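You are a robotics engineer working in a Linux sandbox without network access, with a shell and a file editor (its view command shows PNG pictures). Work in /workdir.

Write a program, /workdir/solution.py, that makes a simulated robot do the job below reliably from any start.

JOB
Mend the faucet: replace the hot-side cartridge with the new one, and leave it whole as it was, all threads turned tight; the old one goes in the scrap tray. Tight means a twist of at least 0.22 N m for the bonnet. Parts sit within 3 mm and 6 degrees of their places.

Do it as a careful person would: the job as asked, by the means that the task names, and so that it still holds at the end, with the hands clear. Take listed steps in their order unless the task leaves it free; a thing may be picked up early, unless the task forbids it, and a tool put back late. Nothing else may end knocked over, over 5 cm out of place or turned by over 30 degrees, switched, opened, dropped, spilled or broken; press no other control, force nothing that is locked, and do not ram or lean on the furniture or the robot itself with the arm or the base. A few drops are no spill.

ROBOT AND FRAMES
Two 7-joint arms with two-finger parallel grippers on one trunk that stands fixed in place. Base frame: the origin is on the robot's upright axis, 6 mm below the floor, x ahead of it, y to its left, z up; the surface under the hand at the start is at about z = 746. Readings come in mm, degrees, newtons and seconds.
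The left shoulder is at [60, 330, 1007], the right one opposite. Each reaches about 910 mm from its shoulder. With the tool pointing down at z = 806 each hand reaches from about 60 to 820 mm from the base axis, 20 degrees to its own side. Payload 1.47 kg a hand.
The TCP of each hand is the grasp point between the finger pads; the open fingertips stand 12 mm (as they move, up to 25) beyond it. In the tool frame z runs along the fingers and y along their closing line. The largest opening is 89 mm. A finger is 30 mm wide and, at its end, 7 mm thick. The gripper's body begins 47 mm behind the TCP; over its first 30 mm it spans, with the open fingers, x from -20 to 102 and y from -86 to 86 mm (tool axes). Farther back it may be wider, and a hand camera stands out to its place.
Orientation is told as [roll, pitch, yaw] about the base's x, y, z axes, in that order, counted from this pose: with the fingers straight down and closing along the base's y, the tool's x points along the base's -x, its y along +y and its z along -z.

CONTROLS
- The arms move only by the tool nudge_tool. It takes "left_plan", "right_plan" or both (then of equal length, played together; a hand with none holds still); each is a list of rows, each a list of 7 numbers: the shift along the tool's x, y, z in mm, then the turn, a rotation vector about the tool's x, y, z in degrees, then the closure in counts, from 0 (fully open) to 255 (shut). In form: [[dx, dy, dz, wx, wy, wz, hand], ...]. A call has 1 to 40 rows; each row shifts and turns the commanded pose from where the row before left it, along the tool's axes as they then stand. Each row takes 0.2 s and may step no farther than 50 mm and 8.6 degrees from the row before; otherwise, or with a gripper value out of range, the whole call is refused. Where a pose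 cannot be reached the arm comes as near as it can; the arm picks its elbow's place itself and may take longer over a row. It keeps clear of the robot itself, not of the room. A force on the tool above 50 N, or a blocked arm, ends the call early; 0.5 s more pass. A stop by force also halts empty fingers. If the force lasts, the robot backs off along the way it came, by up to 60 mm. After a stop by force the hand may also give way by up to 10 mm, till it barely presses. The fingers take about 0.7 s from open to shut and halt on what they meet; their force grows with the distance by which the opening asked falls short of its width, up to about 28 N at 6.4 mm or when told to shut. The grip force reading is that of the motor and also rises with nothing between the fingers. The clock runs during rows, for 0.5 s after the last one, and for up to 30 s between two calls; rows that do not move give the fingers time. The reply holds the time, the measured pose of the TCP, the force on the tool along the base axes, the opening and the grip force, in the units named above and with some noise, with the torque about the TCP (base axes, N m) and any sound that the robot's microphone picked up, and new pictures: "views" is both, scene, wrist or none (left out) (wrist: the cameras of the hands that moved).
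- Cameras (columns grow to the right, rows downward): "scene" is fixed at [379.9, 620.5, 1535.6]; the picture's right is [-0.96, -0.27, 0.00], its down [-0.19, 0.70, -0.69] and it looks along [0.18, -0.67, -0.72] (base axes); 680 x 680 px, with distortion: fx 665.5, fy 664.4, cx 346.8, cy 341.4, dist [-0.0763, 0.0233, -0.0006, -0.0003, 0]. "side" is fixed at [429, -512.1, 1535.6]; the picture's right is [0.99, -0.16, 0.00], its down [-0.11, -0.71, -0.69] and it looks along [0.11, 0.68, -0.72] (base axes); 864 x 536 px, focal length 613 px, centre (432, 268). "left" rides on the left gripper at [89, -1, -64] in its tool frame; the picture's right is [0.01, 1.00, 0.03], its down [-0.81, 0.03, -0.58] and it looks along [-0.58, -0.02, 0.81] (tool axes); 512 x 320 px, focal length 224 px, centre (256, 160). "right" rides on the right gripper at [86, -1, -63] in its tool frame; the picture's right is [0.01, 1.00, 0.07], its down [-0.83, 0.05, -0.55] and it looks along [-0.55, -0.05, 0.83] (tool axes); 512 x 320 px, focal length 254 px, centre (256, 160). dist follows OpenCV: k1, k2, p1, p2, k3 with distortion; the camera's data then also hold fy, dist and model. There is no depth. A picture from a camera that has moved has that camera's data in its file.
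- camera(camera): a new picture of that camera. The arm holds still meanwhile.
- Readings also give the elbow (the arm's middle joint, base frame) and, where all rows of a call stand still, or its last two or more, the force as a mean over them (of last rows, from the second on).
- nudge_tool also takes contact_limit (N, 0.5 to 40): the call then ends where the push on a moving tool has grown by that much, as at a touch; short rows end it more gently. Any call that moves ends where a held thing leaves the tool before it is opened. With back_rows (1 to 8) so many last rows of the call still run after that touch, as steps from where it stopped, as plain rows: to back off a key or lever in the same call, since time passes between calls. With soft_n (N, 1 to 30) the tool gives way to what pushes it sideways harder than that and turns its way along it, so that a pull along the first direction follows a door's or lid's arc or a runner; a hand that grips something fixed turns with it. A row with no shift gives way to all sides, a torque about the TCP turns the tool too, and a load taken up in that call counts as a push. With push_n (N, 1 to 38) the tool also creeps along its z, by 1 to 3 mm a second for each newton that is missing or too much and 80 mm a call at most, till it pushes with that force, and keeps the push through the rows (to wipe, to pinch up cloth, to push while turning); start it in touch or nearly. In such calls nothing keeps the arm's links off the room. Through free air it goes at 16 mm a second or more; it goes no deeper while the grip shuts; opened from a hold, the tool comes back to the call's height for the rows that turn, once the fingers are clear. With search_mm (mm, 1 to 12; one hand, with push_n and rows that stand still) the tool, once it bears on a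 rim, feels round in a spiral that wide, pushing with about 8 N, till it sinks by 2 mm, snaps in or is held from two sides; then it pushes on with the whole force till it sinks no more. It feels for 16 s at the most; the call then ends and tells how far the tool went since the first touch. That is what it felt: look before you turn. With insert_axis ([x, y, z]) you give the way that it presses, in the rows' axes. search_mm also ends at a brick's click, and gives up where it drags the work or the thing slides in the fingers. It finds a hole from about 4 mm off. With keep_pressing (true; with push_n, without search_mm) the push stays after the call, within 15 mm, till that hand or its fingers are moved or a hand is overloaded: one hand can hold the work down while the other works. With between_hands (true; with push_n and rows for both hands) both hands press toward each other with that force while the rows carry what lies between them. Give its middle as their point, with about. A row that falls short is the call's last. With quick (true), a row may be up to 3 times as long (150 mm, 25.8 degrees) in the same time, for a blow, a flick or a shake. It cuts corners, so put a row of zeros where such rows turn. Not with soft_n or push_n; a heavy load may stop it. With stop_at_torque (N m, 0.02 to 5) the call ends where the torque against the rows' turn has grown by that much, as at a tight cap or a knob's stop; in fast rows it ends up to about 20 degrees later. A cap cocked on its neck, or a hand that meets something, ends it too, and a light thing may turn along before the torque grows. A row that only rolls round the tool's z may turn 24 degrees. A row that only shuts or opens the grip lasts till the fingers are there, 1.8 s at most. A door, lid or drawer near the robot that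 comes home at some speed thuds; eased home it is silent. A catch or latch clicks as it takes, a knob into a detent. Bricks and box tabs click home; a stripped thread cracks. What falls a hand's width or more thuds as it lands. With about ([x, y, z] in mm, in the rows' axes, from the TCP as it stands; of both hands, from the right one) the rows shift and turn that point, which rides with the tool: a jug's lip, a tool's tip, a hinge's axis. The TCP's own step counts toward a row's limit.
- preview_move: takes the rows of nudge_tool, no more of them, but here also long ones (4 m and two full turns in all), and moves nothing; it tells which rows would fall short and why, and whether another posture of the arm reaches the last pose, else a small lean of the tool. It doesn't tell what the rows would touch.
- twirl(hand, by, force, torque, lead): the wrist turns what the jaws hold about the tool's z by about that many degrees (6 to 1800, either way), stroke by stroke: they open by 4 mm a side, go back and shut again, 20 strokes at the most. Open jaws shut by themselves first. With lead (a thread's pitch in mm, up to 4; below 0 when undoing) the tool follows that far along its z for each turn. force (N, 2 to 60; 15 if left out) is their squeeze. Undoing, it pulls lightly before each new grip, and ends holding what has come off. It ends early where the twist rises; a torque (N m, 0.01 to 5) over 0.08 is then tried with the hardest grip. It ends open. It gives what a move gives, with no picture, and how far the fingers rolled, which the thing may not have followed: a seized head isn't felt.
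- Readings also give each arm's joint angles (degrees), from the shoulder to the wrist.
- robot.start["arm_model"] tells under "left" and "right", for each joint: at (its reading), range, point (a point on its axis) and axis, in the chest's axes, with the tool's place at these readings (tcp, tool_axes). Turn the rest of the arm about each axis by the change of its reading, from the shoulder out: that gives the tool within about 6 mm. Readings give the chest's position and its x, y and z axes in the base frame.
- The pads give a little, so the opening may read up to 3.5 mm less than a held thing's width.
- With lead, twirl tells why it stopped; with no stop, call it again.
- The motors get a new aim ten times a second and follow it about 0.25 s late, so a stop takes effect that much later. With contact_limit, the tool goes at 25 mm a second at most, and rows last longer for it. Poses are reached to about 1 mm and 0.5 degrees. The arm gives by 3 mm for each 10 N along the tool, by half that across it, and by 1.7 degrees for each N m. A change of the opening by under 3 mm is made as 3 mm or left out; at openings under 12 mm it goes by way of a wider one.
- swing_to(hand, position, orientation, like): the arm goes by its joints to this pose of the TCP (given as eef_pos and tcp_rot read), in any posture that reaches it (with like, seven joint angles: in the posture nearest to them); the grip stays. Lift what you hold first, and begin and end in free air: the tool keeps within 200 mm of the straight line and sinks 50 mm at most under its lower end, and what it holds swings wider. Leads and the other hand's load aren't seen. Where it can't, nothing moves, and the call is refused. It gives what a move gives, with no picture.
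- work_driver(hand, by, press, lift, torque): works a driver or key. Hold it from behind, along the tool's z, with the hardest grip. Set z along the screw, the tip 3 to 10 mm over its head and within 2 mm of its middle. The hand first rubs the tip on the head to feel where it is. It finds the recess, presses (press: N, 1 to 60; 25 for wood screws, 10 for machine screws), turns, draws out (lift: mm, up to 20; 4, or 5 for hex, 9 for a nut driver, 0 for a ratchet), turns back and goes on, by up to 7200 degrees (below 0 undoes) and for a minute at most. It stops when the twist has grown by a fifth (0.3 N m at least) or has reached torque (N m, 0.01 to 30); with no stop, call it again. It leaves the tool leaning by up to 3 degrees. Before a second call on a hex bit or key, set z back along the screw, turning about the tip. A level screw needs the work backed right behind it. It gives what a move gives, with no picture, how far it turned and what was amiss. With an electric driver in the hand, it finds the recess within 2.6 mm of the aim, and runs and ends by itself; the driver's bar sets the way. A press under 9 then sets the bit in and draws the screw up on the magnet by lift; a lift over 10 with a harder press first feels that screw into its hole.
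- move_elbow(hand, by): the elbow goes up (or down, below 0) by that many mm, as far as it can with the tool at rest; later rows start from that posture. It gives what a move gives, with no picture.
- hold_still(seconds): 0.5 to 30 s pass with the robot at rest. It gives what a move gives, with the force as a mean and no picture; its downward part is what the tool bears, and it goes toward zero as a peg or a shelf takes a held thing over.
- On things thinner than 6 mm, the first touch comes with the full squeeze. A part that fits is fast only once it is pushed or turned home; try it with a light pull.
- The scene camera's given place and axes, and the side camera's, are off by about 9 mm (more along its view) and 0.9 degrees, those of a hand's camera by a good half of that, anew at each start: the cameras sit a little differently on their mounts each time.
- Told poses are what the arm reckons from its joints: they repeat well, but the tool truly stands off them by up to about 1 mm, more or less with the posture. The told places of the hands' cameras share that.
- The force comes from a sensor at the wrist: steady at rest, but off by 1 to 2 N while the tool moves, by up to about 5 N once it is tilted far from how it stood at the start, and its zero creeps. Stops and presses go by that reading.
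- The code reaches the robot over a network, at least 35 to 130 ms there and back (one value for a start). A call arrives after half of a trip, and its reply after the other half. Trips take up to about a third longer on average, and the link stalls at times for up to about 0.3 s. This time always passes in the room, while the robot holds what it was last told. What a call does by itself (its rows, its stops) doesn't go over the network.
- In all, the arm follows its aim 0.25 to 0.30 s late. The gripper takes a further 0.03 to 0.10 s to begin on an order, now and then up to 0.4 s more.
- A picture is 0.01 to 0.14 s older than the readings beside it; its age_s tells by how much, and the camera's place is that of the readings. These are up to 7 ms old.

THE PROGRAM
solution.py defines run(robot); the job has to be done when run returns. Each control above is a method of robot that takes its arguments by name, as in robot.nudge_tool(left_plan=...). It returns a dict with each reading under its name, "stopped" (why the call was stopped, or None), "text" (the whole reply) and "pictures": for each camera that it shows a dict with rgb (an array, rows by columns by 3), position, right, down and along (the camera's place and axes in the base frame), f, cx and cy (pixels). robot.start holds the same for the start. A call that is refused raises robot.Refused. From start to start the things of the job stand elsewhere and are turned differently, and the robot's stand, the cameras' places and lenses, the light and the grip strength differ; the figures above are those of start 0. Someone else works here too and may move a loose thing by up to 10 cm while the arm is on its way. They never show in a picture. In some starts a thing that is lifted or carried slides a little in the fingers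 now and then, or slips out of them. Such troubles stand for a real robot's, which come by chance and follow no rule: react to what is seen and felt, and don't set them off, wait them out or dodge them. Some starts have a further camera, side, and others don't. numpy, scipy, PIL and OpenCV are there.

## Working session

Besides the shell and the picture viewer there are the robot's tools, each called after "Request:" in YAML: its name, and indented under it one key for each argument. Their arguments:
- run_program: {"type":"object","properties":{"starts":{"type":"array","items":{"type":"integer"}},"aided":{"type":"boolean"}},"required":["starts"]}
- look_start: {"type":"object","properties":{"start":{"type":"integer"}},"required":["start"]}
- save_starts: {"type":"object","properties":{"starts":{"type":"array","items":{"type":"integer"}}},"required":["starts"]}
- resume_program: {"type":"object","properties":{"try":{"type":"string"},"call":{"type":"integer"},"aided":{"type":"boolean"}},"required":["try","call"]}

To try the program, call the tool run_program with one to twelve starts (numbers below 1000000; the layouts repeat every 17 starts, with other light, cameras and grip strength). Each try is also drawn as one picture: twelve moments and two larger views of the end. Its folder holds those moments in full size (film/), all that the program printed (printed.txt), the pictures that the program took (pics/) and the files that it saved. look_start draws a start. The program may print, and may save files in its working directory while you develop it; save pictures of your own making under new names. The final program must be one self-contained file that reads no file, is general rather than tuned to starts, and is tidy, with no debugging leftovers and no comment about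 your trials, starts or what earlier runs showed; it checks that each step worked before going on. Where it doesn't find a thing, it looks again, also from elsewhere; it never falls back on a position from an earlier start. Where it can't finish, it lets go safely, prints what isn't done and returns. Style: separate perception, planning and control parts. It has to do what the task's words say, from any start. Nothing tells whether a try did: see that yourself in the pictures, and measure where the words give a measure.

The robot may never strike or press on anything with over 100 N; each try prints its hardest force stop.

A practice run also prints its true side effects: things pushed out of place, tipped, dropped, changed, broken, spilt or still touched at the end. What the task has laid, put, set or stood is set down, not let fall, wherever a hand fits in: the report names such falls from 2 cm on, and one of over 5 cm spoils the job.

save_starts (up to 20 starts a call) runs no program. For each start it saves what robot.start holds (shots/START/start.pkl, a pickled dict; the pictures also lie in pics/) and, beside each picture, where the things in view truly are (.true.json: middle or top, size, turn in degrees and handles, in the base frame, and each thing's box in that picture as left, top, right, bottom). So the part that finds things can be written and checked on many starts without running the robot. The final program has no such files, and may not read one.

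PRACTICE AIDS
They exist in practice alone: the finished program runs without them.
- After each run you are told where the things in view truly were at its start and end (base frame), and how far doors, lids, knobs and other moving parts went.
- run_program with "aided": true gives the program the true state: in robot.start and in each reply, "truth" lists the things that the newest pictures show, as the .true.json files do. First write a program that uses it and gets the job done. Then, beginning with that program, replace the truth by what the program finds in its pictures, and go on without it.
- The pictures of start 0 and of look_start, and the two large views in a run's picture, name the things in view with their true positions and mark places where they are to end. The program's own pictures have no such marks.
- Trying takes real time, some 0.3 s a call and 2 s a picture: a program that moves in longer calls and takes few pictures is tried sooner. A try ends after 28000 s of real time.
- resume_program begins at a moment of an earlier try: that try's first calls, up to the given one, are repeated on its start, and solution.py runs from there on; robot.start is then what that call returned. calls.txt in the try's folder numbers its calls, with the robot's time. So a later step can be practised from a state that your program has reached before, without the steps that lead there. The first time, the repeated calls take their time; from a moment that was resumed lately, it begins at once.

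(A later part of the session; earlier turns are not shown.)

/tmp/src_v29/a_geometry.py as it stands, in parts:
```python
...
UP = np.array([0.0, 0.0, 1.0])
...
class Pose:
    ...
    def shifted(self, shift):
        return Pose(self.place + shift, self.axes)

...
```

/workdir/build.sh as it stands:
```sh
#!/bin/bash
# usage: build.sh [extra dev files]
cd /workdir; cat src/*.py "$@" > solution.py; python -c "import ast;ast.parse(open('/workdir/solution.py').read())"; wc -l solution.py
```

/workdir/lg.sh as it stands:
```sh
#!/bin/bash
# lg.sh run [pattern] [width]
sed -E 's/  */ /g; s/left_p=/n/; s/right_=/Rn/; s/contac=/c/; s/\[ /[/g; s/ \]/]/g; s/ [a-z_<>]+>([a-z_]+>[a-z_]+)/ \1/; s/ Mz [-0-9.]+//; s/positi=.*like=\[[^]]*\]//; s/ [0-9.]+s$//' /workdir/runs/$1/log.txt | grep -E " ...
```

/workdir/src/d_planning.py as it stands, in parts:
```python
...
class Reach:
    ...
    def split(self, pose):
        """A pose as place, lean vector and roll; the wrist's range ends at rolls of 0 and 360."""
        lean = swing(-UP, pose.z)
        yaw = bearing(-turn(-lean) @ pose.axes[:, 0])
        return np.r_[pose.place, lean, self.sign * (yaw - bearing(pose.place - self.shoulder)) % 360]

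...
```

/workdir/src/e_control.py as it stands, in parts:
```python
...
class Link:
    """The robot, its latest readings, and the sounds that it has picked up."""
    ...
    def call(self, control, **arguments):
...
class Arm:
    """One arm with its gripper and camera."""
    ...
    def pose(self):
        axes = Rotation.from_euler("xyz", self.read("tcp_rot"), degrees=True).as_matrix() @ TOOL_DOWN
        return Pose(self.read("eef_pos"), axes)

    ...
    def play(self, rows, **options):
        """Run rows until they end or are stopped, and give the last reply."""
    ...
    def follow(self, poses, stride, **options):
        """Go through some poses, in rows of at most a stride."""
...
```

```bash
cd /workdir && head -c 29000 src/f_job.py
```

```text
# ======================================================================================
# The job
# ======================================================================================

TIGHTENING_TORQUE = 0.4
LOOSENING_TORQUE = 1.5
PATIENCE = 14


class Workplace:
    """Takes the hands about the bench and keeps track of where things are."""

    def __init__(self, arms):
        self.arms = arms
        self.faucet = self.leaflet = self.bare = None
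        self.things, self.overview = [], []

    def room(self, without=None):
        return Room(self.faucet, self.leaflet, [t for t in self.things if t.pose and t is not without])

    def arms_near(self, point):
        return sorted(self.arms, key=lambda arm: apart(arm.reach.shoulder, point))

    def go(self, arm, goal):
        way = [arm.split_pose, arm.reach.split(goal)]
        if self.faucet:
            way = route(self.room(arm.hold and arm.hold.part), arm.reach, *way, arm.opening, arm.hold)
        arm.sweep(way)

    def rest_arms(self, but=None):
        for arm in self.arms:
            if arm is not but and not arm.is_resting:
                self.go(arm, arm.rest_pose)
                arm.unwind()

    def travel(self, arm, goal, opening=None):
        """Take a hand to a pose. Where its opening is to change, it goes with the narrower one."""
        self.rest_arms(but=None if arm.is_wound_up and not arm.hold else arm)
        if opening is not None and opening < arm.asked:
            arm.set_opening(opening)
        self.go(arm, goal)
        if opening is not None and opening > arm.asked:
            arm.set_opening(opening)

    def views_from(self, arm, poses):
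        views = []
        for pose in sorted(poses, key=lambda pose: arm.reach.split(pose)[6] * (180 - arm.split_pose[6])):
            self.travel(arm, pose, FULL_OPENING)
            views.append(arm.view())
        return views

    # ---- The faucet ----

    def spot_faucet(self):
        """Look down on the bench, stretch by stretch, until pictures show both caps."""
        self.rest_arms()
        for x, y in product((650, 480), (60, 290, -170, 175, -55, 520, -400)):
            target = np.array([x, y, BENCH_Z + CAP_HEIGHT])
            arm = self.arms_near(target)[0]
            outward = bearing(target - arm.reach.shoulder)
            poses = [aimed_at(target, 250, 180, 30), aimed_at(target, 280, outward + 35 * arm.reach.sign, 0)]
            views = self.views_from(arm, poses)
            caps = find_caps(views, target[2])
            if caps is not None:
                self.faucet = Faucet(*caps)
                self.leaflet = find_leaflet(views, self.faucet)
                return
        raise Trouble("the faucet is nowhere to be seen")

    def sight_caps(self, arm, sides, distance):
        """Views around some caps, until each is sighted thrice, and their (view, side, pixel) sightings."""
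        def sight_from(poses):
            for view in self.views_from(arm, poses):
                views.append(view)
                pixels = {side: cap_pixel(view, side, caps[side]) for side in sides}
                sightings.extend((view, side, pixel) for side, pixel in pixels.items() if pixel is not None)

        caps, views, sightings = self.faucet.caps, [], []
        sight_from(viewpoints(self.room(), arm.reach, caps[sides].mean(axis=0), distance, 4))
        for wanted in sides:
            further = viewpoints(self.room(), arm.reach, caps[wanted], 180, 16)[2:]
            while sum(side == wanted for _, side, _ in sightings) < 3:
                if not further:
                    raise Trouble("the handles' caps cannot be made out")
                sight_from([further.pop(0)])
        return views, sightings

    def measure_faucet(self):
        """Place the faucet and the nearer hand's camera: from afar, from near by, and by touch."""
        def place_by(sightings, caps, doubt):
            caps, arm.mount, miss = adjust(sightings, caps, doubt)
            if miss > 0.6:
                raise Trouble("the pictures of the faucet do not agree")
            self.faucet = Faucet(*caps)

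        self.spot_faucet()
        arm = self.arms_near(self.faucet.hot)[0]
        self.overview, far = self.sight_caps(arm, [HOT, COLD], 240)
        place_by(far, self.faucet.caps, 30)
        close_views, close = self.sight_caps(arm, [HOT], 135)
        place_by(far + close, self.faucet.caps, 30)
        z = self.feel_top(arm, self.faucet.hot)
        place_by(far + close, np.array([at_height(cap, z) for cap in self.faucet.caps]), [30, 30, 0.2] * 2)
        views = [view.correct(arm.mount) for view in self.overview + close_views]
        self.leaflet = find_leaflet(self.overview, self.faucet)
        self.bare = bare_spots(views, self.faucet, 44)
        return close_views

    def feel_top(self, arm, top, push=None):
        """The height of a top under the shut fingertips, after pressing on it if a push is given."""
        tip = UP * fingertip(0)
        above = arm.upright_at(top + tip + UP * 24)
        self.travel(arm, above, 0)
        for force in (push, 3) if push else (3,):
            if not arm.feel(above.shifted(-UP * (36 + force)), force, stride=1.5):
                raise Trouble("the fingertips met nothing on the faucet")
            height = (arm.pose.place - tip)[2]
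            arm.feel(arm.pose.shifted(UP * 4), 40)
        arm.slide(above)
        return height

    # ---- Loose things ----

    def calibrate(self, arm):
        """Measure how the second hand's camera sits, once the faucet's place is known."""
        if arm.mount is None:
            sightings = self.sight_caps(arm, [COLD], 230)[1] + self.sight_caps(arm, [COLD], 150)[1]
            arm.mount = adjust(sightings, self.faucet.caps, 0.3)[1]

    def look(self, target, distance, thing):
        """Two views of a thing at a target, by the nearest hand that is ready and can get them."""
        for arm in sorted(self.arms_near(target), key=lambda arm: (arm.mount is None, arm.is_resting)):
            for farther in (0, 50, 100):
                poses = viewpoints(self.room(thing), arm.reach, target, distance + farther, 2)
                if len(poses) == 2:
                    self.calibrate(arm)
                    return self.views_from(arm, poses)
        return []

    def outlooks(self, thing, last_seen):
        """Sets of views: around where a thing was last seen, then all over the bench."""
        if last_seen is None:
            yield self.overview
        else:
            yield self.look(at_height(last_seen, self.faucet.bench), 320, thing)
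        for x, y in ((-120, 0), (50, 0), (-60, 240), (-60, -240), (-300, 150), (-300, -150), (-150, 480), (-150, -480)):
            yield self.look(self.faucet.frame.apply([x, y, 0]), 320, thing)

    def find(self, thing):
        """Search for a loose thing, and make sure of it from near by."""
        last_seen = thing.middle if thing.pose else None
        thing.pose = None
        room = self.room()
        taken = [other.middle for other in self.things if other.pose and other.pinches and thing.pinches]

        def open_bench(points):
            wanted = (self.leaflet.local(points)[..., 0] < 0) & (apart(points, self.faucet.frame.place) < 620)
            return wanted & np.all([apart(points, spot) > 22 for spot in taken], axis=0)

        def is_near(spot, points):
            return apart(points, spot) < 35

        distance = 130 + np.ptp(thing.shape.points, axis=0).max()
        roughs = (rough for views in self.outlooks(thing, last_seen)
                  for rough in find_resting(thing, views, room, open_bench) if rough.score > 0.7 * thing.sure)
        best = Match(thing.shape, None)
        for rough in roughs:
            close = self.look(rough.middle, distance, thing)
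            best = best_of([best] + find_resting(thing, close, room, partial(is_near, rough.middle), near=True))
            if best.score > 1.15 * thing.sure:
                break
        if best.score < 0.85 * thing.sure:
            raise Trouble(f"the {thing.name} is nowhere to be seen")
        thing.shape, thing.pose = best.shape, best.pose

    def confirm(self, thing, views):
        """Whether some views show a thing about where it is thought to be; if so, note just where."""
        match = polish(thing, thing.pose, views, self.room(thing).balls)
        confirmed = match.score > 0.85 * thing.sure and apart(match.middle, thing.middle) < 12
        if confirmed:
            thing.shape, thing.pose = match.shape, match.pose
        return confirmed

    def inspect_seat(self, part, rises):
        """The best match for a part on the faucet's axis, from a new look."""
        views = self.look(part.seat.apply(UP * part.shape.height), 150, part)
        return fit_on_axis(part, views, self.room(part), rises)

    def trace(self, part):
        """Find a part that has left the fingers: it may have stayed on the faucet, or struck other things."""
        part.mounted = False
        if apart(part.middle, self.faucet.hot) < 30:
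            match = self.inspect_seat(part, range(0, 25, 3))
            if match.score > part.sure:
                part.pose, part.mounted = match.pose, True
                return
        self.find(part)
        for other in self.neighbours(part):
            if not self.confirm(other, self.look(other.middle, 220, other)):
                self.find(other)

    def neighbours(self, part):
        """The loose things close to a part, nearest first."""
        gaps = {other: apart(other.balls[:, :3], part.middle).min() for other in self.things
                if other is not part and other.pose and not other.mounted}
        return [other for other in sorted(gaps, key=gaps.get) if gaps[other] < 70]


class Repair:
    """The steps of the repair. Each checks its outcome, and can be tried again after a mishap."""

    def __init__(self, robot):
        self.link = Link(robot)
        self.place = Workplace([Arm(self.link, side) for side in ("left", "right")])
        self.handle = self.bonnet = self.old = self.new = self.tray = None

    @property
    def faucet(self):
        return self.place.faucet

    @property
    def arms(self):
        """Both arms, first the one that works on the hot side."""
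        return self.place.arms_near(self.faucet.hot)

    def steps(self):
        return [("find the faucet", self.find_faucet),
                ("find the new cartridge", lambda: self.place.find(self.new)),
                ("find the scrap tray", lambda: self.place.find(self.tray)),
                ("pull the handle off", lambda: self.take_off(self.handle)),
                ("unscrew the bonnet", lambda: self.take_off(self.bonnet)),
                ("put the old cartridge in the tray", self.scrap),
                ("seat the new cartridge", lambda: self.fit(self.new, self.press_cartridge)),
                ("screw the bonnet tight", lambda: self.fit(self.bonnet, self.tighten_bonnet)),
                ("press the handle on", lambda: self.fit(self.handle, self.press_handle))]

    def attempt(self, step):
        spent = 0
        while True:
            try:
                if spent:
                    self.recover()
                return step()
            except Trouble as trouble:
                spent += trouble.cost
                if spent > PATIENCE:
                    raise

    def recover(self):
        """Draw the hands back, put aside what they hold, and find what has slipped out of them."""
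        for arm in self.arms if self.faucet else ():
            hold = arm.hold
            if hold and not arm.is_holding:
                hold.part.pose = arm.pose @ hold.pose
                arm.release()
            rise = np.clip(self.faucet.hot[2] + 45 - arm.pose.place[2], 0, 90)
            if rise:
                arm.feel(arm.pose.shifted(rise * way_out(self.faucet, arm.pose)), 40)
            if arm.hold:
                hold.part.mounted = False
                self.put_aside(arm)
            elif hold:
                self.place.trace(hold.part)

    def give_up(self):
        """Leave nothing in the hands: what cannot be put aside is set down where it is."""
        with suppress(Trouble):
            self.recover()
        for arm in self.place.arms:
            with suppress(Trouble):
                if arm.hold:
                    above = arm.pose
                    arm.feel(Pose(at_height(above.place, self.faucet.bench), above.axes), 3.5, stride=2)
                    arm.release()
                    arm.slide(above)

    def find_faucet(self):
        views = self.place.measure_faucet()
        scale = self.faucet.scale
        self.handle, self.bonnet, self.tray = handle(scale), bonnet(scale), scrap_tray()
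        self.old, self.new = cartridge("old cartridge", scale, -1), cartridge("new cartridge", scale, 1)
        for part, height in ((self.handle, HANDLE_SEAT), (self.bonnet, BONNET_SEAT), (self.old, CARTRIDGE_SEAT)):
            part.pose = part.seat = Pose(self.faucet.on_axis(height))
            part.mounted = True
        self.new.seat = self.old.seat
        self.handle.seat.axes = fit_on_axis(self.handle, views, self.place.room(), [0]).pose.axes
        self.place.things = [self.handle, self.bonnet, self.old, self.new, self.tray]

    # ---- Taking and leaving ----

    def plan(self, part, choices, planner=plan_carry):
        """The arm, hold and goal for the first choice of goals that can be met, or None."""
        for goals, arm in product(choices, self.arms):
            plan = planner(self.place.room(part), arm.reach, part, goals)
            if plan:
                return arm, *plan
        return None

    def reach_for(self, arm, hold):
        """Bring the open fingers around a part, after a last look at it."""
        part = hold.part
        self.place.calibrate(arm)
        self.place.travel(arm, hover(self.faucet, hold, part.pose), hold.opening)
        if not part.mounted and not self.place.confirm(part, [arm.view()]):
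            expected = part.pose
            self.place.find(part)
            if np.linalg.norm(part.pose.place - expected.place) > 3 or part.pose.z @ expected.z < 0.99:
                raise Mishap(f"the {part.name} does not stay where it was seen")
            self.place.travel(arm, hover(self.faucet, hold, part.pose), hold.opening)
        arm.slide(hold.tool_at(part.pose), 5)

    def unscrew(self, arm, hold):
        """Turn the bonnet up its thread until it follows a light pull."""
        part = hold.part
        for by in (1080, 360, 360, 360, 360):
            ending = arm.twirl(-by, LOOSENING_TORQUE)
            part.pose = fit_in_hand(arm.view(), part.shape, arm.pose @ hold.pose).pose
            if "come off" in ending:
                return
            around = hold.tool_at(part.pose)
            arm.slide(around)
            arm.grip(hold)
            if not arm.feel(around.shifted(UP * 8), stride=1.5):
                part.pose = arm.pose @ hold.pose
                return
            arm.release()
            arm.slide(around)
        raise Trouble("the bonnet does not come off")

    def pick(self, arm, hold):
        part = hold.part
        self.reach_for(arm, hold)
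        if part is self.bonnet and part.mounted:
            self.unscrew(arm, hold)
        arm.grip(hold)
        gripped = refine(part.shape, part.pose, [arm.view()], NO_BALLS, [1, 1, 0.01, 0.01, 0.01, 2]).pose
        hold.pose = arm.pose.inverse() @ gripped
        arm.slide(hover(self.faucet, hold, gripped), 40 if part.mounted else 12)
        part.mounted = False

    def bring_over(self, arm, goal):
        """Carry the held part to just above a pose, and see how it sits in the fingers by now."""
        hold = arm.hold
        self.place.travel(arm, hover(self.faucet, hold, goal))
        view = arm.view()
        hold.pose = arm.pose.inverse() @ fit_in_hand(view, hold.part.shape, arm.pose @ hold.pose).pose
        return view

    def set_down(self, arm, goal):
        """Lower the held part until it touches, and let go. Look for it if it may not stand as planned."""
        part, pose = arm.hold.part, arm.hold.tool_at(goal)
        arm.feel(pose.shifted(UP * 14), 4)
        if not arm.feel(pose.shifted(-UP * 30), 3.5, stride=1.5):
            self.place.bare = self.place.bare[apart(self.place.bare, goal.place) > 60]
            raise Trouble(f"the {part.name} finds no footing")
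        is_doubtful = arm.hold.rough or goal.tilt > 10 or abs(arm.pose.place - pose.place)[2] > 8
        self.let_go(arm, goal)
        if is_doubtful:
            self.place.trace(part)

    def let_go(self, arm, goal):
        hold = arm.hold
        left = arm.pose @ hold.pose
        righted = turn(swing(left.z, UP)) if goal.tilt < 10 else np.eye(3)
        hold.part.pose = Pose(at_height(left.place, goal.place[2]), righted @ left.axes)
        arm.release()
        arm.slide(hover(self.faucet, hold, left))

    def parkings(self, part):
        """Choices of goals on the open bench: from upright to ever more tilted, and last as it lay."""
        faucet, room = self.faucet, self.place.room(part)
        near = faucet.hot + 80 * unit(faucet.hot - faucet.cold) - 160 * faucet.frame.axes[:, 0]
        spots = free_spots(room, self.place.bare, near)
        return [*(partial(placings, spots, tilt) for tilt in (0, 15)),
                *(partial(layings, room, self.arms[0].reach, spots, tilt) for tilt in (86, 100)),
                *(partial(placings, spots, tilt) for tilt in (135,) if part.pose.tilt > 160),
                partial(shiftings, spots)]

    def put_aside(self, arm):
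        """Leave the held part on the open bench, if need be with the fingertips landing just before it."""
        hold, part = arm.hold, arm.hold.part
        for goals, rise in product(self.parkings(part), (0 * UP, 6 * UP)):
            _, goal = best_goal(self.place.room(part), arm.reach, hold, [goal.shifted(rise) for goal in goals(hold)])
            if goal:
                self.bring_over(arm, goal)
                return self.set_down(arm, goal.shifted(-rise))
        raise Trouble(f"there is no room for the {part.name}")

    def park(self, *parts):
        """Move the first of some parts that a hand can get at to the open bench."""
        for part in parts:
            choices = self.parkings(part)
            plan = self.plan(part, choices) or self.plan(part, choices[-1:], plan_rough_carry)
            if plan:
                arm, hold, _ = plan
                self.pick(arm, hold)
                return self.put_aside(arm)
        raise Trouble(f"no hand can get at the {parts[0].name}")

    def fetch(self, part, choices):
        """Take a part in a grip that suits one of its goals. If need be, first move it or what is in the way."""
        if part.pose is None:
            self.place.find(part)
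        for _ in range(6):
            plan = self.plan(part, choices)
            if plan:
                arm, hold, goal = plan
                self.pick(arm, hold)
                return arm, goal
            self.park(part, *(other for other in self.place.neighbours(part) if other not in (self.old, self.tray)))
        raise Trouble(f"no grip suits the {part.name}")

    # ---- Taking apart ----

    def take_off(self, part):
        if part.mounted:
            self.park(part)

    def is_scrapped(self):
        """Look at the tray, and tell whether the old cartridge is in it."""
        views = self.place.look(self.tray.middle, 250, self.old) if self.tray.pose else []
        for thing in (self.tray, self.old):
            if not (thing.pose and self.place.confirm(thing, views)):
                self.place.find(thing)
        return self.tray.shape.surrounds(self.tray.pose.local(self.old.middle), margin=8)

    def scrap(self):
        if not self.old.mounted and self.is_scrapped():
            return
        if self.tray.pose is None:
            self.place.find(self.tray)
        middle, *ends = self.tray.pose.apply([(x, 0, TRAY_FLOOR) for x in (0, -22, 22)])
        arm, goal = self.fetch(self.old, [partial(placings, spots, 0) for spots in ([middle], ends)])
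        if not self.place.confirm(self.tray, [self.bring_over(arm, goal)]):
            raise Mishap("the tray does not stay where it was seen")
        self.set_down(arm, goal)
        if not self.is_scrapped():
            raise Trouble("the old cartridge is not in the tray")

    # ---- Putting together ----

    def fit(self, part, fasten):
        if not part.mounted:
            self.insert(*self.fetch(part, [seatings]))
        if not fasten(self.arms[0]):
            self.place.trace(part)
            self.take_off(part)
            raise Trouble(f"the {part.name} does not sit as it should")

    def insert(self, arm, goal):
        """Lower the held part onto its seat: feel round where it catches, and push where it is tight."""
        hold, part = arm.hold, arm.hold.part
        entry = self.faucet.on_axis(SOCKET_TOP if part is self.new else STEM_TOP)
        end = self.faucet.on_axis(THREAD_START) if part is self.bonnet else goal.place

        def above(point):
            return (arm.pose @ hold.pose).place[2] - point[2]

        for _ in range(3):
            self.bring_over(arm, goal)
            home = hold.tool_at(goal)
            if not arm.feel(hold.tool_at(Pose(entry + UP * 5, goal.axes)), 4):
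                arm.feel(home.shifted(-UP * 4), 4, stride=2)
                if above(end) > 3 and (above(entry) > -2.5 or part is self.bonnet):
                    arm.search(12)
                if part is not self.bonnet and above(end) > 1.5 and above(entry) < -2.5:
                    arm.feel(home.shifted(-UP * 15), 35, stride=1.2)
                    arm.feel(Pose(at_height(home.place, arm.pose.place[2]), home.axes), 10)
                if above(end) < 3:
                    part.mounted = True
                    return self.let_go(arm, Pose(end, goal.axes))
            arm.slide(arm.pose.shifted(UP * (hover(self.faucet, hold, goal).place - arm.pose.place)), 40)
        raise Trouble(f"the {part.name} does not go onto its seat")

    def press_cartridge(self, arm):
        top = self.faucet.on_axis(STEM_TOP)
        return any(self.place.feel_top(arm, top, push) < top[2] + 1 for push in (None, 25, 38))

    def tighten_bonnet(self, arm):
        plan = plan_carry(self.place.room(self.bonnet), arm.reach, self.bonnet, seatings)
        if not plan:
            raise Trouble("no hand can get at the bonnet")
        hold = plan[0]
        self.reach_for(arm, hold)
        lowest = hold.tool_at(self.bonnet.seat).place
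        for by in (900, 360, 360, 360, 360):
            is_tight = "rose to the torque" in arm.twirl(by, TIGHTENING_TORQUE)
            if is_tight:
                break
            arm.slide(Pose(at_height(lowest, max(lowest[2], arm.pose.place[2])), arm.pose.axes))
        arm.set_opening(hold.opening)
        arm.slide(arm.pose.shifted(UP * 70))
        match = self.place.inspect_seat(self.bonnet, range(0, 10, 2))
        self.bonnet.pose = match.pose
        return is_tight and match.pose.place[2] < self.bonnet.seat.place[2] + 2.2

    def press_handle(self, arm):
        self.link.heard = ""
        for _ in range(2):
            rise = self.place.feel_top(arm, self.faucet.hot, 38) - self.faucet.hot[2]
            if rise < 0.4 or "snap" in self.link.heard:
                break
        match = self.place.inspect_seat(self.handle, [0])
        askew = np.linalg.norm(turn_vector(match.pose.axes @ self.handle.seat.axes.T))
        return abs(rise) < 1.5 and askew < 4.5


def run(robot):
    repair = Repair(robot)
    steps = repair.steps()
    try:
        while steps:
            repair.attempt(steps[0][1])
            del steps[0]
        print("The faucet is mended, and the old cartridge is in the scrap tray.")
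    except Trouble as trouble:
        print(f"Stopped, because {trouble}. Not done: " + "; ".join(name for name, _ in steps) + ".")
        repair.give_up()
    try:
        repair.attempt(repair.place.rest_arms)
    except Trouble as trouble:
        print(f"The hands are not back at rest, because {trouble}.")
```

```bash
cd /workdir && tail -c +29001 src/f_job.py; cat dev/harness.py
```

```text
# ---- development harness ----
import sys, pickle, time, traceback
np.set_printoptions(suppress=True, precision=1, linewidth=220)
_REC = []; _T = {}; _N = [0]; _DEPTH=[0]
def _truth(reply):
    ch = []
    for t in reply.get('truth', []) or []:
        n = t['name']
        if n == 'bonnet':
            c = _T.get('cold cross handle')
            if c is None or apart(np.array(t['centre']), np.array(c['centre'])) < 6: continue
        if n in ('bonnet', 'hot cross handle', 'cold cross handle', 'new cartridge', 'hot-side cartridge', 'scrap dish'):
            key = lambda t: ([int(v) for v in t.get('centre', t.get('top'))], int(t.get('yaw', 0)), t.get('tilt'))
            if n not in _T or key(_T[n]) != key(t): ch.append((n[:5], *key(t)))
            _T[n] = t
    if ch: print('      T', *ch)
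_call = Link.call
def _logged(self, control, **a):
    r = _call(self, control, **a); _N[0] += 1
    side = a.get('hand') or a.get('camera') or ('left' if 'left_plan' in a else 'right')
    st = [f.name for f in traceback.extract_stack()[:-1] if f.name not in ('play', 'follow', 'w', '<lambda>', 'go')][-3:]
    if control != 'camera':
        extra = [l.replace('hand out of reach, approached as far as the arm can','SHORT')[:130] for l in r['text'].split('\n') if not l.startswith(('left_', 'right_', 'chest', 'time_s')) and 'joints allow' not in l]
        extra = [('TOUCH' + e[14:18] if 'changed by as much' in e else e) for e in extra]
        o = {k[:6]: (len(v) if k.endswith('plan') else v) for k, v in a.items() if k != 'hand'}
        g = lambda n: np.array(r[f'{side}_{n}'])
        print(f"#{_N[0]} t{r['time_s']:.0f}", '>'.join(st), *[f'{k}={v}' for k, v in o.items()], g('eef_pos'), g('tcp_rot'), 'F', g('force'), 'Mz', g('moment')[2], 'w', g('gripper_width'), 'j%d,%d' % tuple(g('joint angles')[[2,6]]), *extra)
    else: print(f'#{_N[0]} pic', side)
    _truth(r)
    return r
Link.call = _logged
_view = Arm.view
def _v(self):
    v = _view(self); v.n = _N[0]
    _REC.append(dict(n=_N[0], cam=self.side, pic=self.link.readings['pictures'][self.side], pose=(v.tool.place, v.tool.axes), w=v.opening, truth=dict(_T), mount=self.mount and (self.mount.place, self.mount.axes),
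                     tag=traceback.extract_stack()[-2].name))
    return v
Arm.view = _v
def _wrap(owner, name, fmt):
    f = owner[name] if isinstance(owner, dict) else getattr(owner, name)
    def w(*a, **k):
        t = time.process_time(); _DEPTH[0] += 1
        try: r = f(*a, **k)
        finally: _DEPTH[0] -= 1
        if not _DEPTH[0]: print('   *', name, fmt(r, *a), '%.1fs' % (time.process_time() - t))
        return r
    if isinstance(owner, dict): owner[name] = w
    else: setattr(owner, name, w)
_m = lambda m: f'{m.middle} tilt{m.pose.tilt:.0f} yaw{bearing(m.pose.axes[:, 0]):.0f} s{m.score:.2f}'
_G = globals()
_wrap(_G, 'adjust', lambda r, s, *a: f'n={[x[1] for x in s]} {r[0].ravel()} mount {r[1].place} {turn_vector(r[1].axes)} rms {r[2]:.2f}')
_wrap(_G, 'find_caps', lambda r, *a: None if r is None else r.ravel())
_wrap(_G, 'find_leaflet', lambda r, v, F: f'{F.frame.local(r.place)} {bearing(r.axes[:, 0]):.0f} bench {F.bench:.1f} scale {F.scale:.3f}')
_wrap(_G, 'bare_spots', lambda r, *a: len(r))
_wrap(_G, 'find_resting', lambda r, th, vs, R, w, *x: th.name + ' ' + ' | '.join(_m(m) + ' b%.2f' % brassiness(vs, m, R.balls) for m in r))
_wrap(_G, 'refine', lambda r, s, g, *a: f'{_m(r)} d{r.pose.place - g.place}')
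_wrap(_G, 'fit_in_hand', lambda r, v, s, g: f'{_m(r)} d{r.pose.place - g.place}')
_wrap(_G, 'plan_carry', lambda r, *a: r and f'held{r[-2].pose.place} lean{r[-2].lean:.0f} goal{r[-1].place} tilt{r[-1].tilt:.0f}')
_wrap(_G, 'plan_rough_carry', lambda r, *a: r and f'held{r[-2].pose.place} w{r[-2].width:.0f} goal{r[-1].place} tilt{r[-1].tilt:.0f}')
_wrap(_G, 'fit_on_axis', lambda r, p, *a: f'{p.name} {_m(r)} d{r.pose.place - p.seat.place}')
_wrap(Workplace, 'confirm', lambda r, w, t, vs: f'{t.name} {r} {_m(fit_resting(t.shape, t.pose, vs, w.room(t).balls))}')
_steps = Repair.steps
def _named(n, f):
    def w(): print('STEP', n); return f()
    return w
Repair.steps = lambda self: [(n, _named(n, f)) for n, f in _steps(self)]
def _tinit(self, m): Exception.__init__(self, m); print('TROUBLE', m)
Trouble.__init__ = _tinit
_run = run
def run(robot):
    out = sys.stdout; sys.stdout = open('log.txt', 'w', buffering=1); t = time.time()
    _truth(robot.start); _truth(robot.start)
    try: _run(robot)
    except Exception: traceback.print_exc(file=sys.stdout); print(traceback.format_exc()[-300:], file=out)
    print('END real %.0f s cpu %.0f' % (time.time() - t, time.process_time()))
    print(*[l.replace('TROUBLE the','').replace(' out of the fingers','').replace(', and the old cartridge is in the scrap tray','')[:70] for l in open('log.txt').read().split('\n') if l.startswith(('TROUBLE', 'END', 'Stopped', 'The '))], sep=' | ', file=out)
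    pickle.dump(_REC, open('rec.pkl', 'wb'))
```

```bash
cd /workdir && ./lg.sh 030_start16 'STEP|TROUBLE|^ T|plan_carry|find_leaflet|bare' 170 | head -80; ls runs/030_start16 runs/030_start16/film; cat runs/030_start16/printed.txt
```

```text
 T ('new c', [490, 42, 768], 68, 0) ('hot c', [660, 184, 902], -93, 0) ('cold ', [649, -33, 902], -93, 0) ('scrap', [530, -153, 736], -91, None)
 T ('bonne', [660, 184, 865], 148, 0)
STEP find the faucet
 * find_leaflet [118.9 31.1 0.] 7 bench 729.6 scale 1.096
 * find_leaflet [120.6 30.3 0.] 7 bench 732.3 scale 1.085
 * bare_spots 776
STEP find the new cartridge
STEP find the scrap tray
STEP pull the handle off
 T ('bonne', [660, 184, 865], 146, 0) ('hot c', [659, 183, 944], -82, 10)
 T ('hot c', [554, 315, 789], -70, 11)
 T ('hot c', [555, 314, 764], -70, 10)
 T ('hot c', [555, 315, 749], -70, 10)
 T ('hot c', [555, 318, 747], -70, 0)
STEP unscrew the bonnet
 T ('bonne', [659, 184, 870], -111, 0)
 T ('hot-s', [659, 185, 869], -106, 0)
 T ('bonne', [659, 184, 876], -111, 0)
 T ('bonne', [659, 184, 962], -111, 0)
 T ('bonne', [475, 255, 836], -156, 1)
 T ('bonne', [474, 255, 765], -156, 1)
 T ('bonne', [474, 256, 752], -156, 1)
 T ('bonne', [475, 256, 751], -155, 0)
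STEP put the old cartridge in the tray
 T ('hot-s', [659, 185, 869], -106, 1)
 T ('hot-s', [660, 184, 919], -106, 0)
 T ('hot-s', [445, 207, 744], -157, 99)
 T ('hot-s', [447, 203, 744], -155, 90)
TROUBLE the old cartridge slipped out of the fingers
STEP put the old cartridge in the tray
 T ('hot-s', [443, 211, 793], -155, 90)
 T ('hot-s', [468, 174, 744], 143, 90)
 T ('hot-s', [469, 174, 744], 143, 90)
TROUBLE the old cartridge slipped out of the fingers
STEP put the old cartridge in the tray
 T ('hot-s', [468, 174, 744], 143, 90)
 T ('hot-s', [475, 181, 793], 143, 90)
 T ('hot-s', [429, 135, 807], 152, 15)
 T ('hot-s', [454, 155, 786], 152, 15)
 T ('hot-s', [455, 155, 770], 152, 15)
 T ('hot-s', [448, 149, 768], 152, 0)
 T ('hot-s', [448, 149, 769], 152, 0)
 T ('hot-s', [448, 149, 818], 152, 0)
 T ('hot-s', [405, 20, 744], -147, 90)
TROUBLE the old cartridge slipped out of the fingers
STEP put the old cartridge in the tray
 T ('hot-s', [404, 20, 744], -147, 90)
 T ('hot-s', [387, 48, 782], -147, 90)
 T ('hot-s', [513, -154, 819], 22, 0)
 T ('hot-s', [531, -154, 785], 22, 0)
 T ('hot-s', [530, -154, 773], 22, 0)
STEP seat the new cartridge
 T ('new c', [489, 43, 769], 68, 0)
 T ('new c', [483, 36, 818], 68, 0)
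 T ('new c', [453, 346, 817], 103, 0)
 T ('new c', [454, 355, 782], 103, 0)
 T ('new c', [454, 355, 769], 103, 0)
 T ('new c', [454, 355, 768], 103, 0)
 T ('new c', [454, 355, 819], 103, 0)
 T ('new c', [661, 184, 917], 88, 0)
 T ('new c', [660, 185, 899], 88, 0)
 T ('new c', [660, 184, 886], 88, 0)
 T ('new c', [661, 184, 868], 89, 1)
STEP screw the bonnet tight
 T ('hot c', [581, 378, 747], -70, 0)
 T ('bonne', [474, 256, 751], -155, 0)
 T ('bonne', [475, 256, 836], -155, 0)
 T ('bonne', [659, 183, 948], -151, 0)
 T ('bonne', [659, 185, 929], -151, 0)
 T ('new c', [660, 184, 868], 89, 0) ('bonne', [660, 184, 870], -151, 0)
 * plan_carry held[0. 0. 24.5] lean0 goal[659.9 184.7 844.] tilt0
 T ('bonne', [660, 184, 864], 29, 0)
 T ('bonne', [660, 184, 863], -114, 0)
STEP press the handle on
TROUBLE the handle does not stay where it was seen
STEP press the handle on
 T ('hot c', [582, 378, 747], -70, 1)
 T ('hot c', [582, 378, 793], -70, 1)
 T ('hot c', [660, 184, 947], -92, 1)
 T ('hot c', [660, 184, 924], -92, 1)
runs/030_start16:
calls.txt
film
film.png
log.txt
pics
printed.txt
rec.pkl
solution.py

runs/030_start16/film:
00_0s.png
01_27s.png
02_56s.png
03_117s.png
04_158s.png
05_269s.png
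06_342s.png
07_434s.png
08_539s.png
09_651s.png
10_861s.png
11_1016s.png
 old cartridge slipped |  old cartridge slipped |  old cartridge slipped |  handle does not stay where it was seen | TROUBLE something is in the way of the left hand | TROUBLE something is in the way of the left hand | TROUBLE something is in the way of the left hand | TROUBLE something is in the way of the left hand | TROUBLE something is in the way of the left hand | Stopped, because something is in the way of the left hand. Not done: p |  left arm fell short of its aim | END real 878 s cpu 154
```

```bash
cd /workdir && ./lg.sh 030_start16 . 250 | tail -42
```

```text
 T ('hot c', [660, 184, 925], -93, 1)
STEP press the handle on
#321 t967 travel>sweep n3 [659.7 184.6 965.1] [0. -0.1 87.3] F [-0.2 0.4 -1.2] w 24.4 j16,-74
 T ('hot c', [659, 184, 929], -93, 1)
#322 t974 feel_top>feel n40 c38 [659.7 185.6 937.7] [0.1 -0.1 87.4] F [-3.2 2. 1.4] w 24.4 j16,-73 heard: snap TOUCH 36 
 T ('hot c', [660, 184, 902], -93, 0)
#323 t976 feel_top>feel n2 c40 [659.7 185.6 937.7] [0.1 -0.1 87.4] F [-2.6 2.1 -5.3] w 24.4 j16,-73
#324 t977 feel_top>feel n9 c3 [659.7 185.6 937.7] [0. -0.1 87.4] F [-1.4 1.1 -1.] w 24.4 j16,-73 TOUCH 5 (
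#325 t978 feel_top>feel n2 c40 [659.7 185.5 937.7] [0. -0.2 87.4] F [0.3 2.6 -7.7] w 24.4 j16,-73
#326 t979 slide>feel n7 c8.0 [659.7 185.5 937.8] [0.1 -0.2 87.3] F [-1.3 1.7 -4.6] w 24.4 j16,-73 TOUCH 3 (
TROUBLE something is in the way of the left hand
#327 t981 recover>feel n6 c40 [660.2 185. 962.3] [-0.1 0. 87.3] F [-0.5 0.5 -1.1] w 24.4 j16,-74 heard: pop
 T ('hot c', [660, 184, 926], -93, 0)
STEP press the handle on
#328 t982 travel>sweep n3 [659.3 184.4 965.] [0. -0.1 87.3] F [-0.5 0.5 -1.4] w 24.4 j16,-74
 T ('hot c', [659, 183, 929], -93, 0)
#329 t990 feel_top>feel n40 c38 [659.7 185.4 937.8] [0. -0.1 87.4] F [-3.9 2.1 1.] w 24.4 j16,-73 heard: snap TOUCH 36 
 T ('hot c', [660, 184, 902], -93, 0)
#330 t991 feel_top>feel n2 c40 [659.6 185.4 937.8] [0. -0.2 87.4] F [0.5 2.9 -5.] w 24.4 j16,-73
#331 t992 feel_top>feel n9 c3 [659.7 185.4 937.8] [0. -0.1 87.2] F [-1.2 1.8 -0.7] w 24.4 j16,-74 TOUCH 4 (
#332 t993 feel_top>feel n2 c40 [659.7 185.4 937.9] [0. -0.1 87.2] F [1.1 2.8 -6.3] w 24.4 j16,-73
#333 t994 slide>feel n7 c8.0 [659.7 185.4 938.] [0.1 -0.2 87.2] F [2.2 1.9 -2.9] w 24.4 j16,-73 TOUCH 3 (
TROUBLE something is in the way of the left hand
#334 t996 recover>feel n6 c40 [659.3 184.4 962.1] [0.2 0.2 87.3] F [-0.7 0.3 -1.3] w 24.4 j16,-74 heard: pop
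 T ('hot c', [659, 183, 926], -93, 0)
STEP press the handle on
#335 t997 travel>sweep n3 [660.5 185.1 964.8] [0.2 0.2 87.3] F [-0.4 -0.1 -1.5] w 24.4 j16,-74
 T ('hot c', [660, 184, 929], -93, 0)
#336 t1005 feel_top>feel n40 c38 [659.7 185.6 937.8] [-0.1 0. 87.3] F [-2.4 2.3 1.4] w 24.4 j16,-73 heard: snap TOUCH 36 
 T ('hot c', [660, 184, 902], -93, 0)
#337 t1006 feel_top>feel n2 c40 [659.8 185.6 937.8] [0. -0.1 87.3] F [-2.3 2.4 -5.6] w 24.4 j16,-73
#338 t1008 feel_top>feel n9 c3 [659.8 185.6 937.8] [0. -0.1 87.3] F [-4.1 2.8 -1.] w 24.4 j16,-73 TOUCH 4 (
#339 t1009 feel_top>feel n2 c40 [659.8 185.5 937.8] [0. -0.1 87.3] F [-2.5 2.3 -7.9] w 24.4 j16,-73
#340 t1010 slide>feel n7 c8.0 [659.8 185.5 938.] [0. -0.1 87.3] F [-2.4 1.8 -5.6] w 24.4 j16,-73 TOUCH 3 (
TROUBLE something is in the way of the left hand
Stopped, because something is in the way of the left hand. Not done: press the handle on.
#341 t1011 recover>feel n6 c40 [660.5 184.1 961.7] [-0.1 0. 87.3] F [-0.2 0.3 -1.4] w 24.4 j16,-74 heard: pop
 T ('hot c', [660, 183, 926], -93, 0)
#342 t1016 rest_arms>sweep n21 [320.3 471.7 1107.4] [0.1 0.1 129.2] F [-0.5 0.7 -0.2] w 0.0 j-3,-77 heard: thud stopped in row 21 (left hand): the held thing left the tool; the commanded pose is now the measured one
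 T ('hot c', [287, 472, 767], -76, 91)
TROUBLE the left arm fell short of its aim
END real 878 s cpu 154
```

View /workdir/runs/030_start16/film.png

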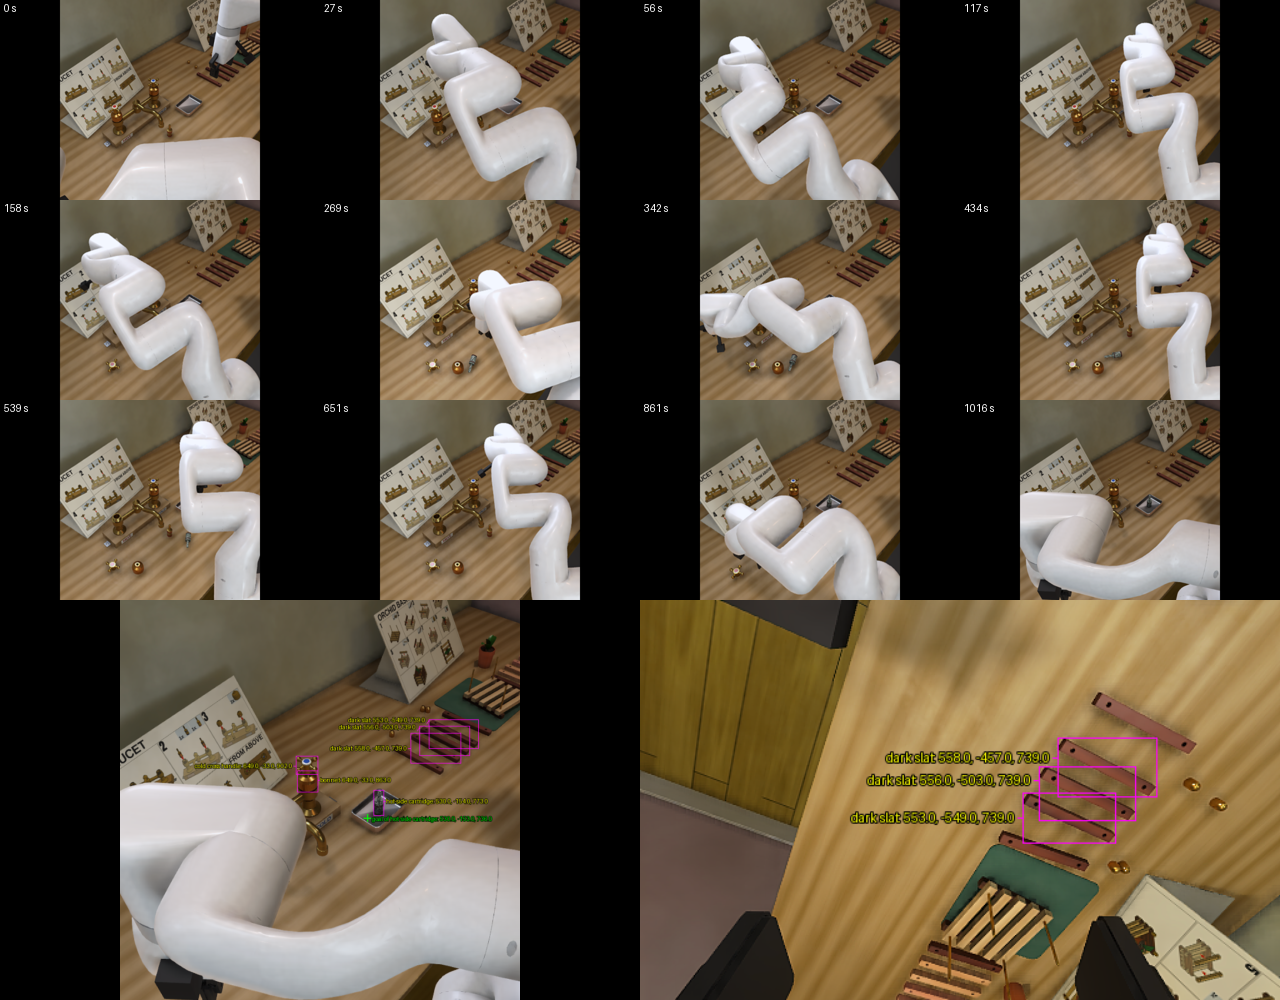

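```bash
cd /workdir && ./lg.sh 030_start16 . 250 | tail -102 | head -62
```

```text
#285 pic left
 * find_resting handle [580.2 378.9 747.1] tilt0 yaw20 s0.48 b0.63 | [222.5 384.8 748.9] tilt35 yaw-119 s0.15 b0.09 | [567.4 356.9 750.1] tilt42 yaw150 s0.15 b0.62
#286 t889 travel>sweep n8 [590.5 387.5 844.6] [0. 0.2 -139.9] F [-1.1 0.6 -0.2] w 88.4 j-4,32
#287 pic left
#288 t894 travel>sweep n19 [587.2 367.1 846.8] [0. 0. 120.2] F [-0.7 0.5 0.1] w 88.4 j7,-61
#289 pic left
 * find_resting handle [580.9 378.7 747.] tilt0 yaw20 s0.50 b0.66 | [570.4 353.7 753.8] tilt39 yaw148 s0.12 b0.63
TROUBLE the handle does not stay where it was seen
#290 t905 recover>feel n20 c40 [587. 367.5 936.3] [-0.1 0. 120.2] F [-0.4 0.4 0.] w 88.4 j7,-62
STEP press the handle on
#291 t906 travel>set_opening n1 [587. 367.4 936.1] [0. 0. 120.2] F [-0.6 0.3 -0.5] w 88.4 j7,-62
#292 t908 travel>sweep n10 [580.2 378.4 797.9] [0. 0. 110.] F [-1. 0.4 -0.3] w 88.4 j7,-72
#293 pic left
 * refine [581. 378.7 747.] tilt0 yaw20 s0.49 d[0.1 -0. -0.]
 * refine [581. 378.6 747.] tilt0 yaw20 s0.49 d[0.1 -0.1 -0.]
 * confirm handle True [581. 378.7 747.] tilt0 yaw20 s0.49
#294 t911 slide>feel n10 c5 [581.8 379.1 754.2] [0. 0. 110.] F [-0.6 0.3 0.1] w 88.4 j6,-71
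#295 t912 grip>set_opening n1 [581.8 378.9 754.2] [0. 0. 110.] F [-0.6 0.1 0.2] w 61.6 j6,-71
 T ('hot c', [582, 378, 747], -70, 1)
#296 pic left
 * refine [581.4 378.4 747.] tilt0 yaw20 s0.40 d[0.5 -0.3 -0.]
#297 t915 slide>feel n11 c12 [581.8 378.6 799.7] [0. 0. 110.] F [-0.6 0.4 -1.3] w 61.6 j7,-72
 T ('hot c', [582, 378, 793], -70, 1)
#298 t919 travel>sweep n17 [660.3 184.8 954.] [0.1 0.1 87.6] F [-0.9 0.3 -1.4] w 61.6 j16,-73
 T ('hot c', [660, 184, 947], -92, 1)
#299 pic left
 * fit_in_hand [659.9 184.5 947.] tilt0 yaw-2 s0.40 d[0.1 0. 0.2]
#300 t921 insert>feel n6 c4 [660.4 184.9 930.5] [0.1 0.1 87.6] F [-0.7 0.5 -1.1] w 61.6 j16,-73
 T ('hot c', [660, 184, 924], -92, 1)
#301 t924 insert>feel n14 c4 [660. 185. 910.5] [-0.2 -0.3 87.6] F [-1.1 0.3 0.1] w 61.6 j16,-73 TOUCH 12 
 T ('hot c', [660, 184, 904], -92, 1)
#302 t928 insert>feel n15 c35 [660.8 184.5 907.7] [-0.7 0.3 87.6] F [-10.4 1.9 19.7] w 61.6 j16,-73
 T ('hot c', [660, 184, 903], -92, 0)
#303 t929 insert>feel n2 c10 [660.7 184.5 907.4] [-0.3 0. 87.6] F [-9. 1.3 19.] w 61.6 j16,-73
#304 t931 release>set_opening n1 [660.3 184.7 907.6] [-0.3 0.1 87.6] F [-0.7 0.6 0.4] w 86.8 j16,-73
#305 t934 slide>feel n10 c8.0 [661.4 185.3 938.6] [0.6 -0.3 87.5] F [-0.7 0.1 0.] w 86.8 j16,-73
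#306 t935 travel>set_opening n1 [660.6 185.3 939.7] [0.3 -0.3 88.] F [-1.3 0.5 2.5] w 24.4 j16,-73
 T ('hot c', [660, 184, 904], -93, 1)
#307 t936 travel>sweep n3 [660.6 184.9 964.2] [0.6 0.1 87.3] F [-1. 0.4 -1.] w 24.4 j16,-74
 T ('hot c', [660, 183, 928], -93, 1)
#308 t944 feel_top>feel n40 c38 [659.9 185.7 938.] [0.1 0. 87.3] F [-3.9 2.1 1.5] w 24.4 j16,-74 heard: snap TOUCH 35 
 T ('hot c', [660, 184, 902], -93, 0)
#309 t945 feel_top>feel n2 c40 [659.8 185.8 938.] [0. 0. 87.3] F [-1.9 1.5 -7.1] w 24.4 j16,-74
#310 t946 feel_top>feel n9 c3 [659.8 185.8 938.] [0. 0. 87.3] F [-4.7 2.5 -2.8] w 24.4 j16,-74 TOUCH 3 (
#311 t947 feel_top>feel n2 c40 [659.8 185.8 938.] [0. 0. 87.3] F [-2.4 2.2 -8.3] w 24.4 j16,-74
#312 t948 slide>feel n7 c8.0 [659.8 185.8 938.2] [0. 0. 87.3] F [-2.1 1.6 -5.6] w 24.4 j16,-74 TOUCH 3 (
TROUBLE something is in the way of the left hand
#313 t950 recover>feel n6 c40 [660.7 184.5 962.] [-0.1 0.1 87.3] F [-0.5 0.4 -1.3] w 24.4 j16,-74 heard: pop
 T ('hot c', [661, 183, 926], -93, 0)
STEP press the handle on
#314 t951 travel>sweep n3 [660.2 185.8 964.8] [-0.1 0.1 87.3] F [-0.4 0. -0.8] w 24.4 j16,-74
 T ('hot c', [660, 184, 929], -93, 0)
#315 t959 feel_top>feel n40 c38 [659.8 185.7 937.9] [-0.2 0.1 87.3] F [-1.5 1.2 0.7] w 24.4 j16,-74 heard: snap TOUCH 36 
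 T ('hot c', [660, 184, 902], -93, 0)
#316 t960 feel_top>feel n2 c40 [659.8 185.7 937.9] [-0.1 0. 87.3] F [-2.5 2.2 -4.9] w 24.4 j16,-74
#317 t961 feel_top>feel n9 c3 [659.8 185.7 937.9] [-0.1 0. 87.3] F [-1.5 1.3 -1.] w 24.4 j16,-73 TOUCH 5 (
#318 t962 feel_top>feel n2 c40 [659.8 185.7 937.9] [-0.1 0. 87.3] F [0.6 2.7 -7.5] w 24.4 j16,-73
#319 t964 slide>feel n7 c8.0 [659.9 185.6 938.1] [0.1 -0.1 87.3] F [-0.9 1.5 -4.] w 24.4 j16,-73 TOUCH 3 (
TROUBLE something is in the way of the left hand
#320 t966 recover>feel n6 c40 [659.6 184.8 961.5] [0. -0.1 87.3] F [-0.3 0.3 -1.1] w 24.4 j16,-74 heard: pop
 T ('hot c', [660, 184, 925], -93, 1)
STEP press the handle on
```

```bash
cd /workdir && cat > dev/x_resume.py <<'EOF'

def run(robot):
    link = Link(robot); arm = Arm(link, 'left'); arm.asked = 61.6 - 14
    def show(tag, r):
        print(tag, arm.pose.place.round(1), r['left_force'], r['left_gripper_width'], [l[:250] for l in r['text'].split('\n') if not l.startswith(('left_', 'right_', 'chest', 'time_s'))])
    p = arm.pose
    show('push', arm.follow([p.shifted(-UP * 17)], 1.2, contact_limit=35))
    show('still', link.call('hold_still', seconds=1))
    show('sync', arm.follow([arm.pose.shifted(-UP * 10)], 1.2, contact_limit=2))
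    arm.asked = 86.8
    show('open', arm.play([[0]*6]))
    show('still', link.call('hold_still', seconds=1))
    show('up', arm.follow([arm.pose.shifted(UP * 45)], 5, contact_limit=8))
EOF
./build.sh dev/x_resume.py; ./lg.sh 030_start6 . 220 | grep -n -A14 -B14 'TROUBLE the new cartridge slipped' | tail -45
```

```text
1835 solution.py
145- * refine [612.5 297.9 776.5] tilt0 yaw0 s0.59 d[0. 0. -0.]
146- * refine [612.6 297.8 776.5] tilt0 yaw0 s0.57 d[0.1 -0.1 -0.]
147- * confirm new cartridge True [612.5 297.9 776.5] tilt0 yaw0 s0.59
148-#91 t308 slide>feel n11 c5 [612. 298.7 807.] [0. 0.2 165.] F [0.2 0.1 0.3] w 34.8 j-13,-18
149-#92 t309 grip>set_opening n1 [612. 298.7 806.6] [-0.2 -0.3 165.] F [0. 0.1 0.1] w 8.4 j-13,-17
150- T ('new c', [613, 299, 776], 53, 0)
151-#93 pic left
152- * refine [612.4 298.7 776.5] tilt0 yaw0 s0.43 d[-0.1 0.8 0.]
153-#94 t312 slide>feel n11 c12 [611.9 297.6 857.4] [-0.2 -0.2 165.] F [0.3 0. -0.8] w 8.4 j-14,-16
154- T ('new c', [613, 298, 827], 53, 0)
155-#95 t314 travel>sweep n13 [645.8 168.3 881.2] [-0.1 -0.2 153.8] F [0. -0.1 -0.3] w 0.0 j-8,-13 stopped in row 6 (left hand): the held thing left the tool; the commanded pose is now the measured one
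156- T ('new c', [621, 266, 753], 16, 89)
157-#96 t315 travel>sweep second=1 [319.3 -470.1 1106.7] [0. 0.1 13.7] F [0. -0.4 0.] w 88.8 j-3,140
158- T ('new c', [622, 266, 752], 15, 90)
159:TROUBLE the new cartridge slipped out of the fingers
160-#97 t316 release>set_opening n1 [645.8 168.2 881.4] [0. -0.1 153.8] F [0.3 -0.1 -0.2] w 34.8 j-8,-13
161-#98 t321 recover>feel n19 c40 [645.7 167.7 968.2] [0. -0.1 153.8] F [0.3 0.2 -0.2] w 34.8 j-8,-13
162-#99 t324 travel>sweep n14 [631.8 88.1 947.1] [0. -0.2 80.2] F [0.4 -0.1 0.1] w 34.8 j5,-75
163-#100 t325 travel>set_opening n1 [631.8 88.2 947.3] [-0.1 -0.2 80.1] F [0.5 0.1 0.] w 88.8 j5,-75
164-#101 pic left
165-#102 t331 travel>sweep n26 [660.7 248.6 948.2] [-0.2 -0.3 -100.2] F [0. -0.1 0.] w 88.8 j-27,79
166-#103 pic left
167- * find_resting new cartridge [621.3 266.7 752.3] tilt90 yaw-76 s0.44 b1.19 | [581.3 -63.1 752.3] tilt90 yaw171 s0.44 b0.51 | [630.3 233.1 752.3] tilt90 yaw-75 s0.32 b1.22
168-#104 t338 travel>sweep n13 [638.9 273.7 858.1] [-0.1 0.1 -160.1] F [0.3 0. -0.2] w 88.8 j-16,19
169-#105 pic left
170-#106 t342 travel>sweep n18 [625. 247.8 859.7] [-0.2 0. 100.2] F [0. 0.2 0.] w 88.8 j-2,-72
171-#107 pic left
172- * find_resting new cartridge [621.4 266.2 752.2] tilt90 yaw-75 s0.46 b1.37 | [630.6 232.4 752.3] tilt90 yaw-75 s0.36 b1.39
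173-STEP seat the new cartridge
```

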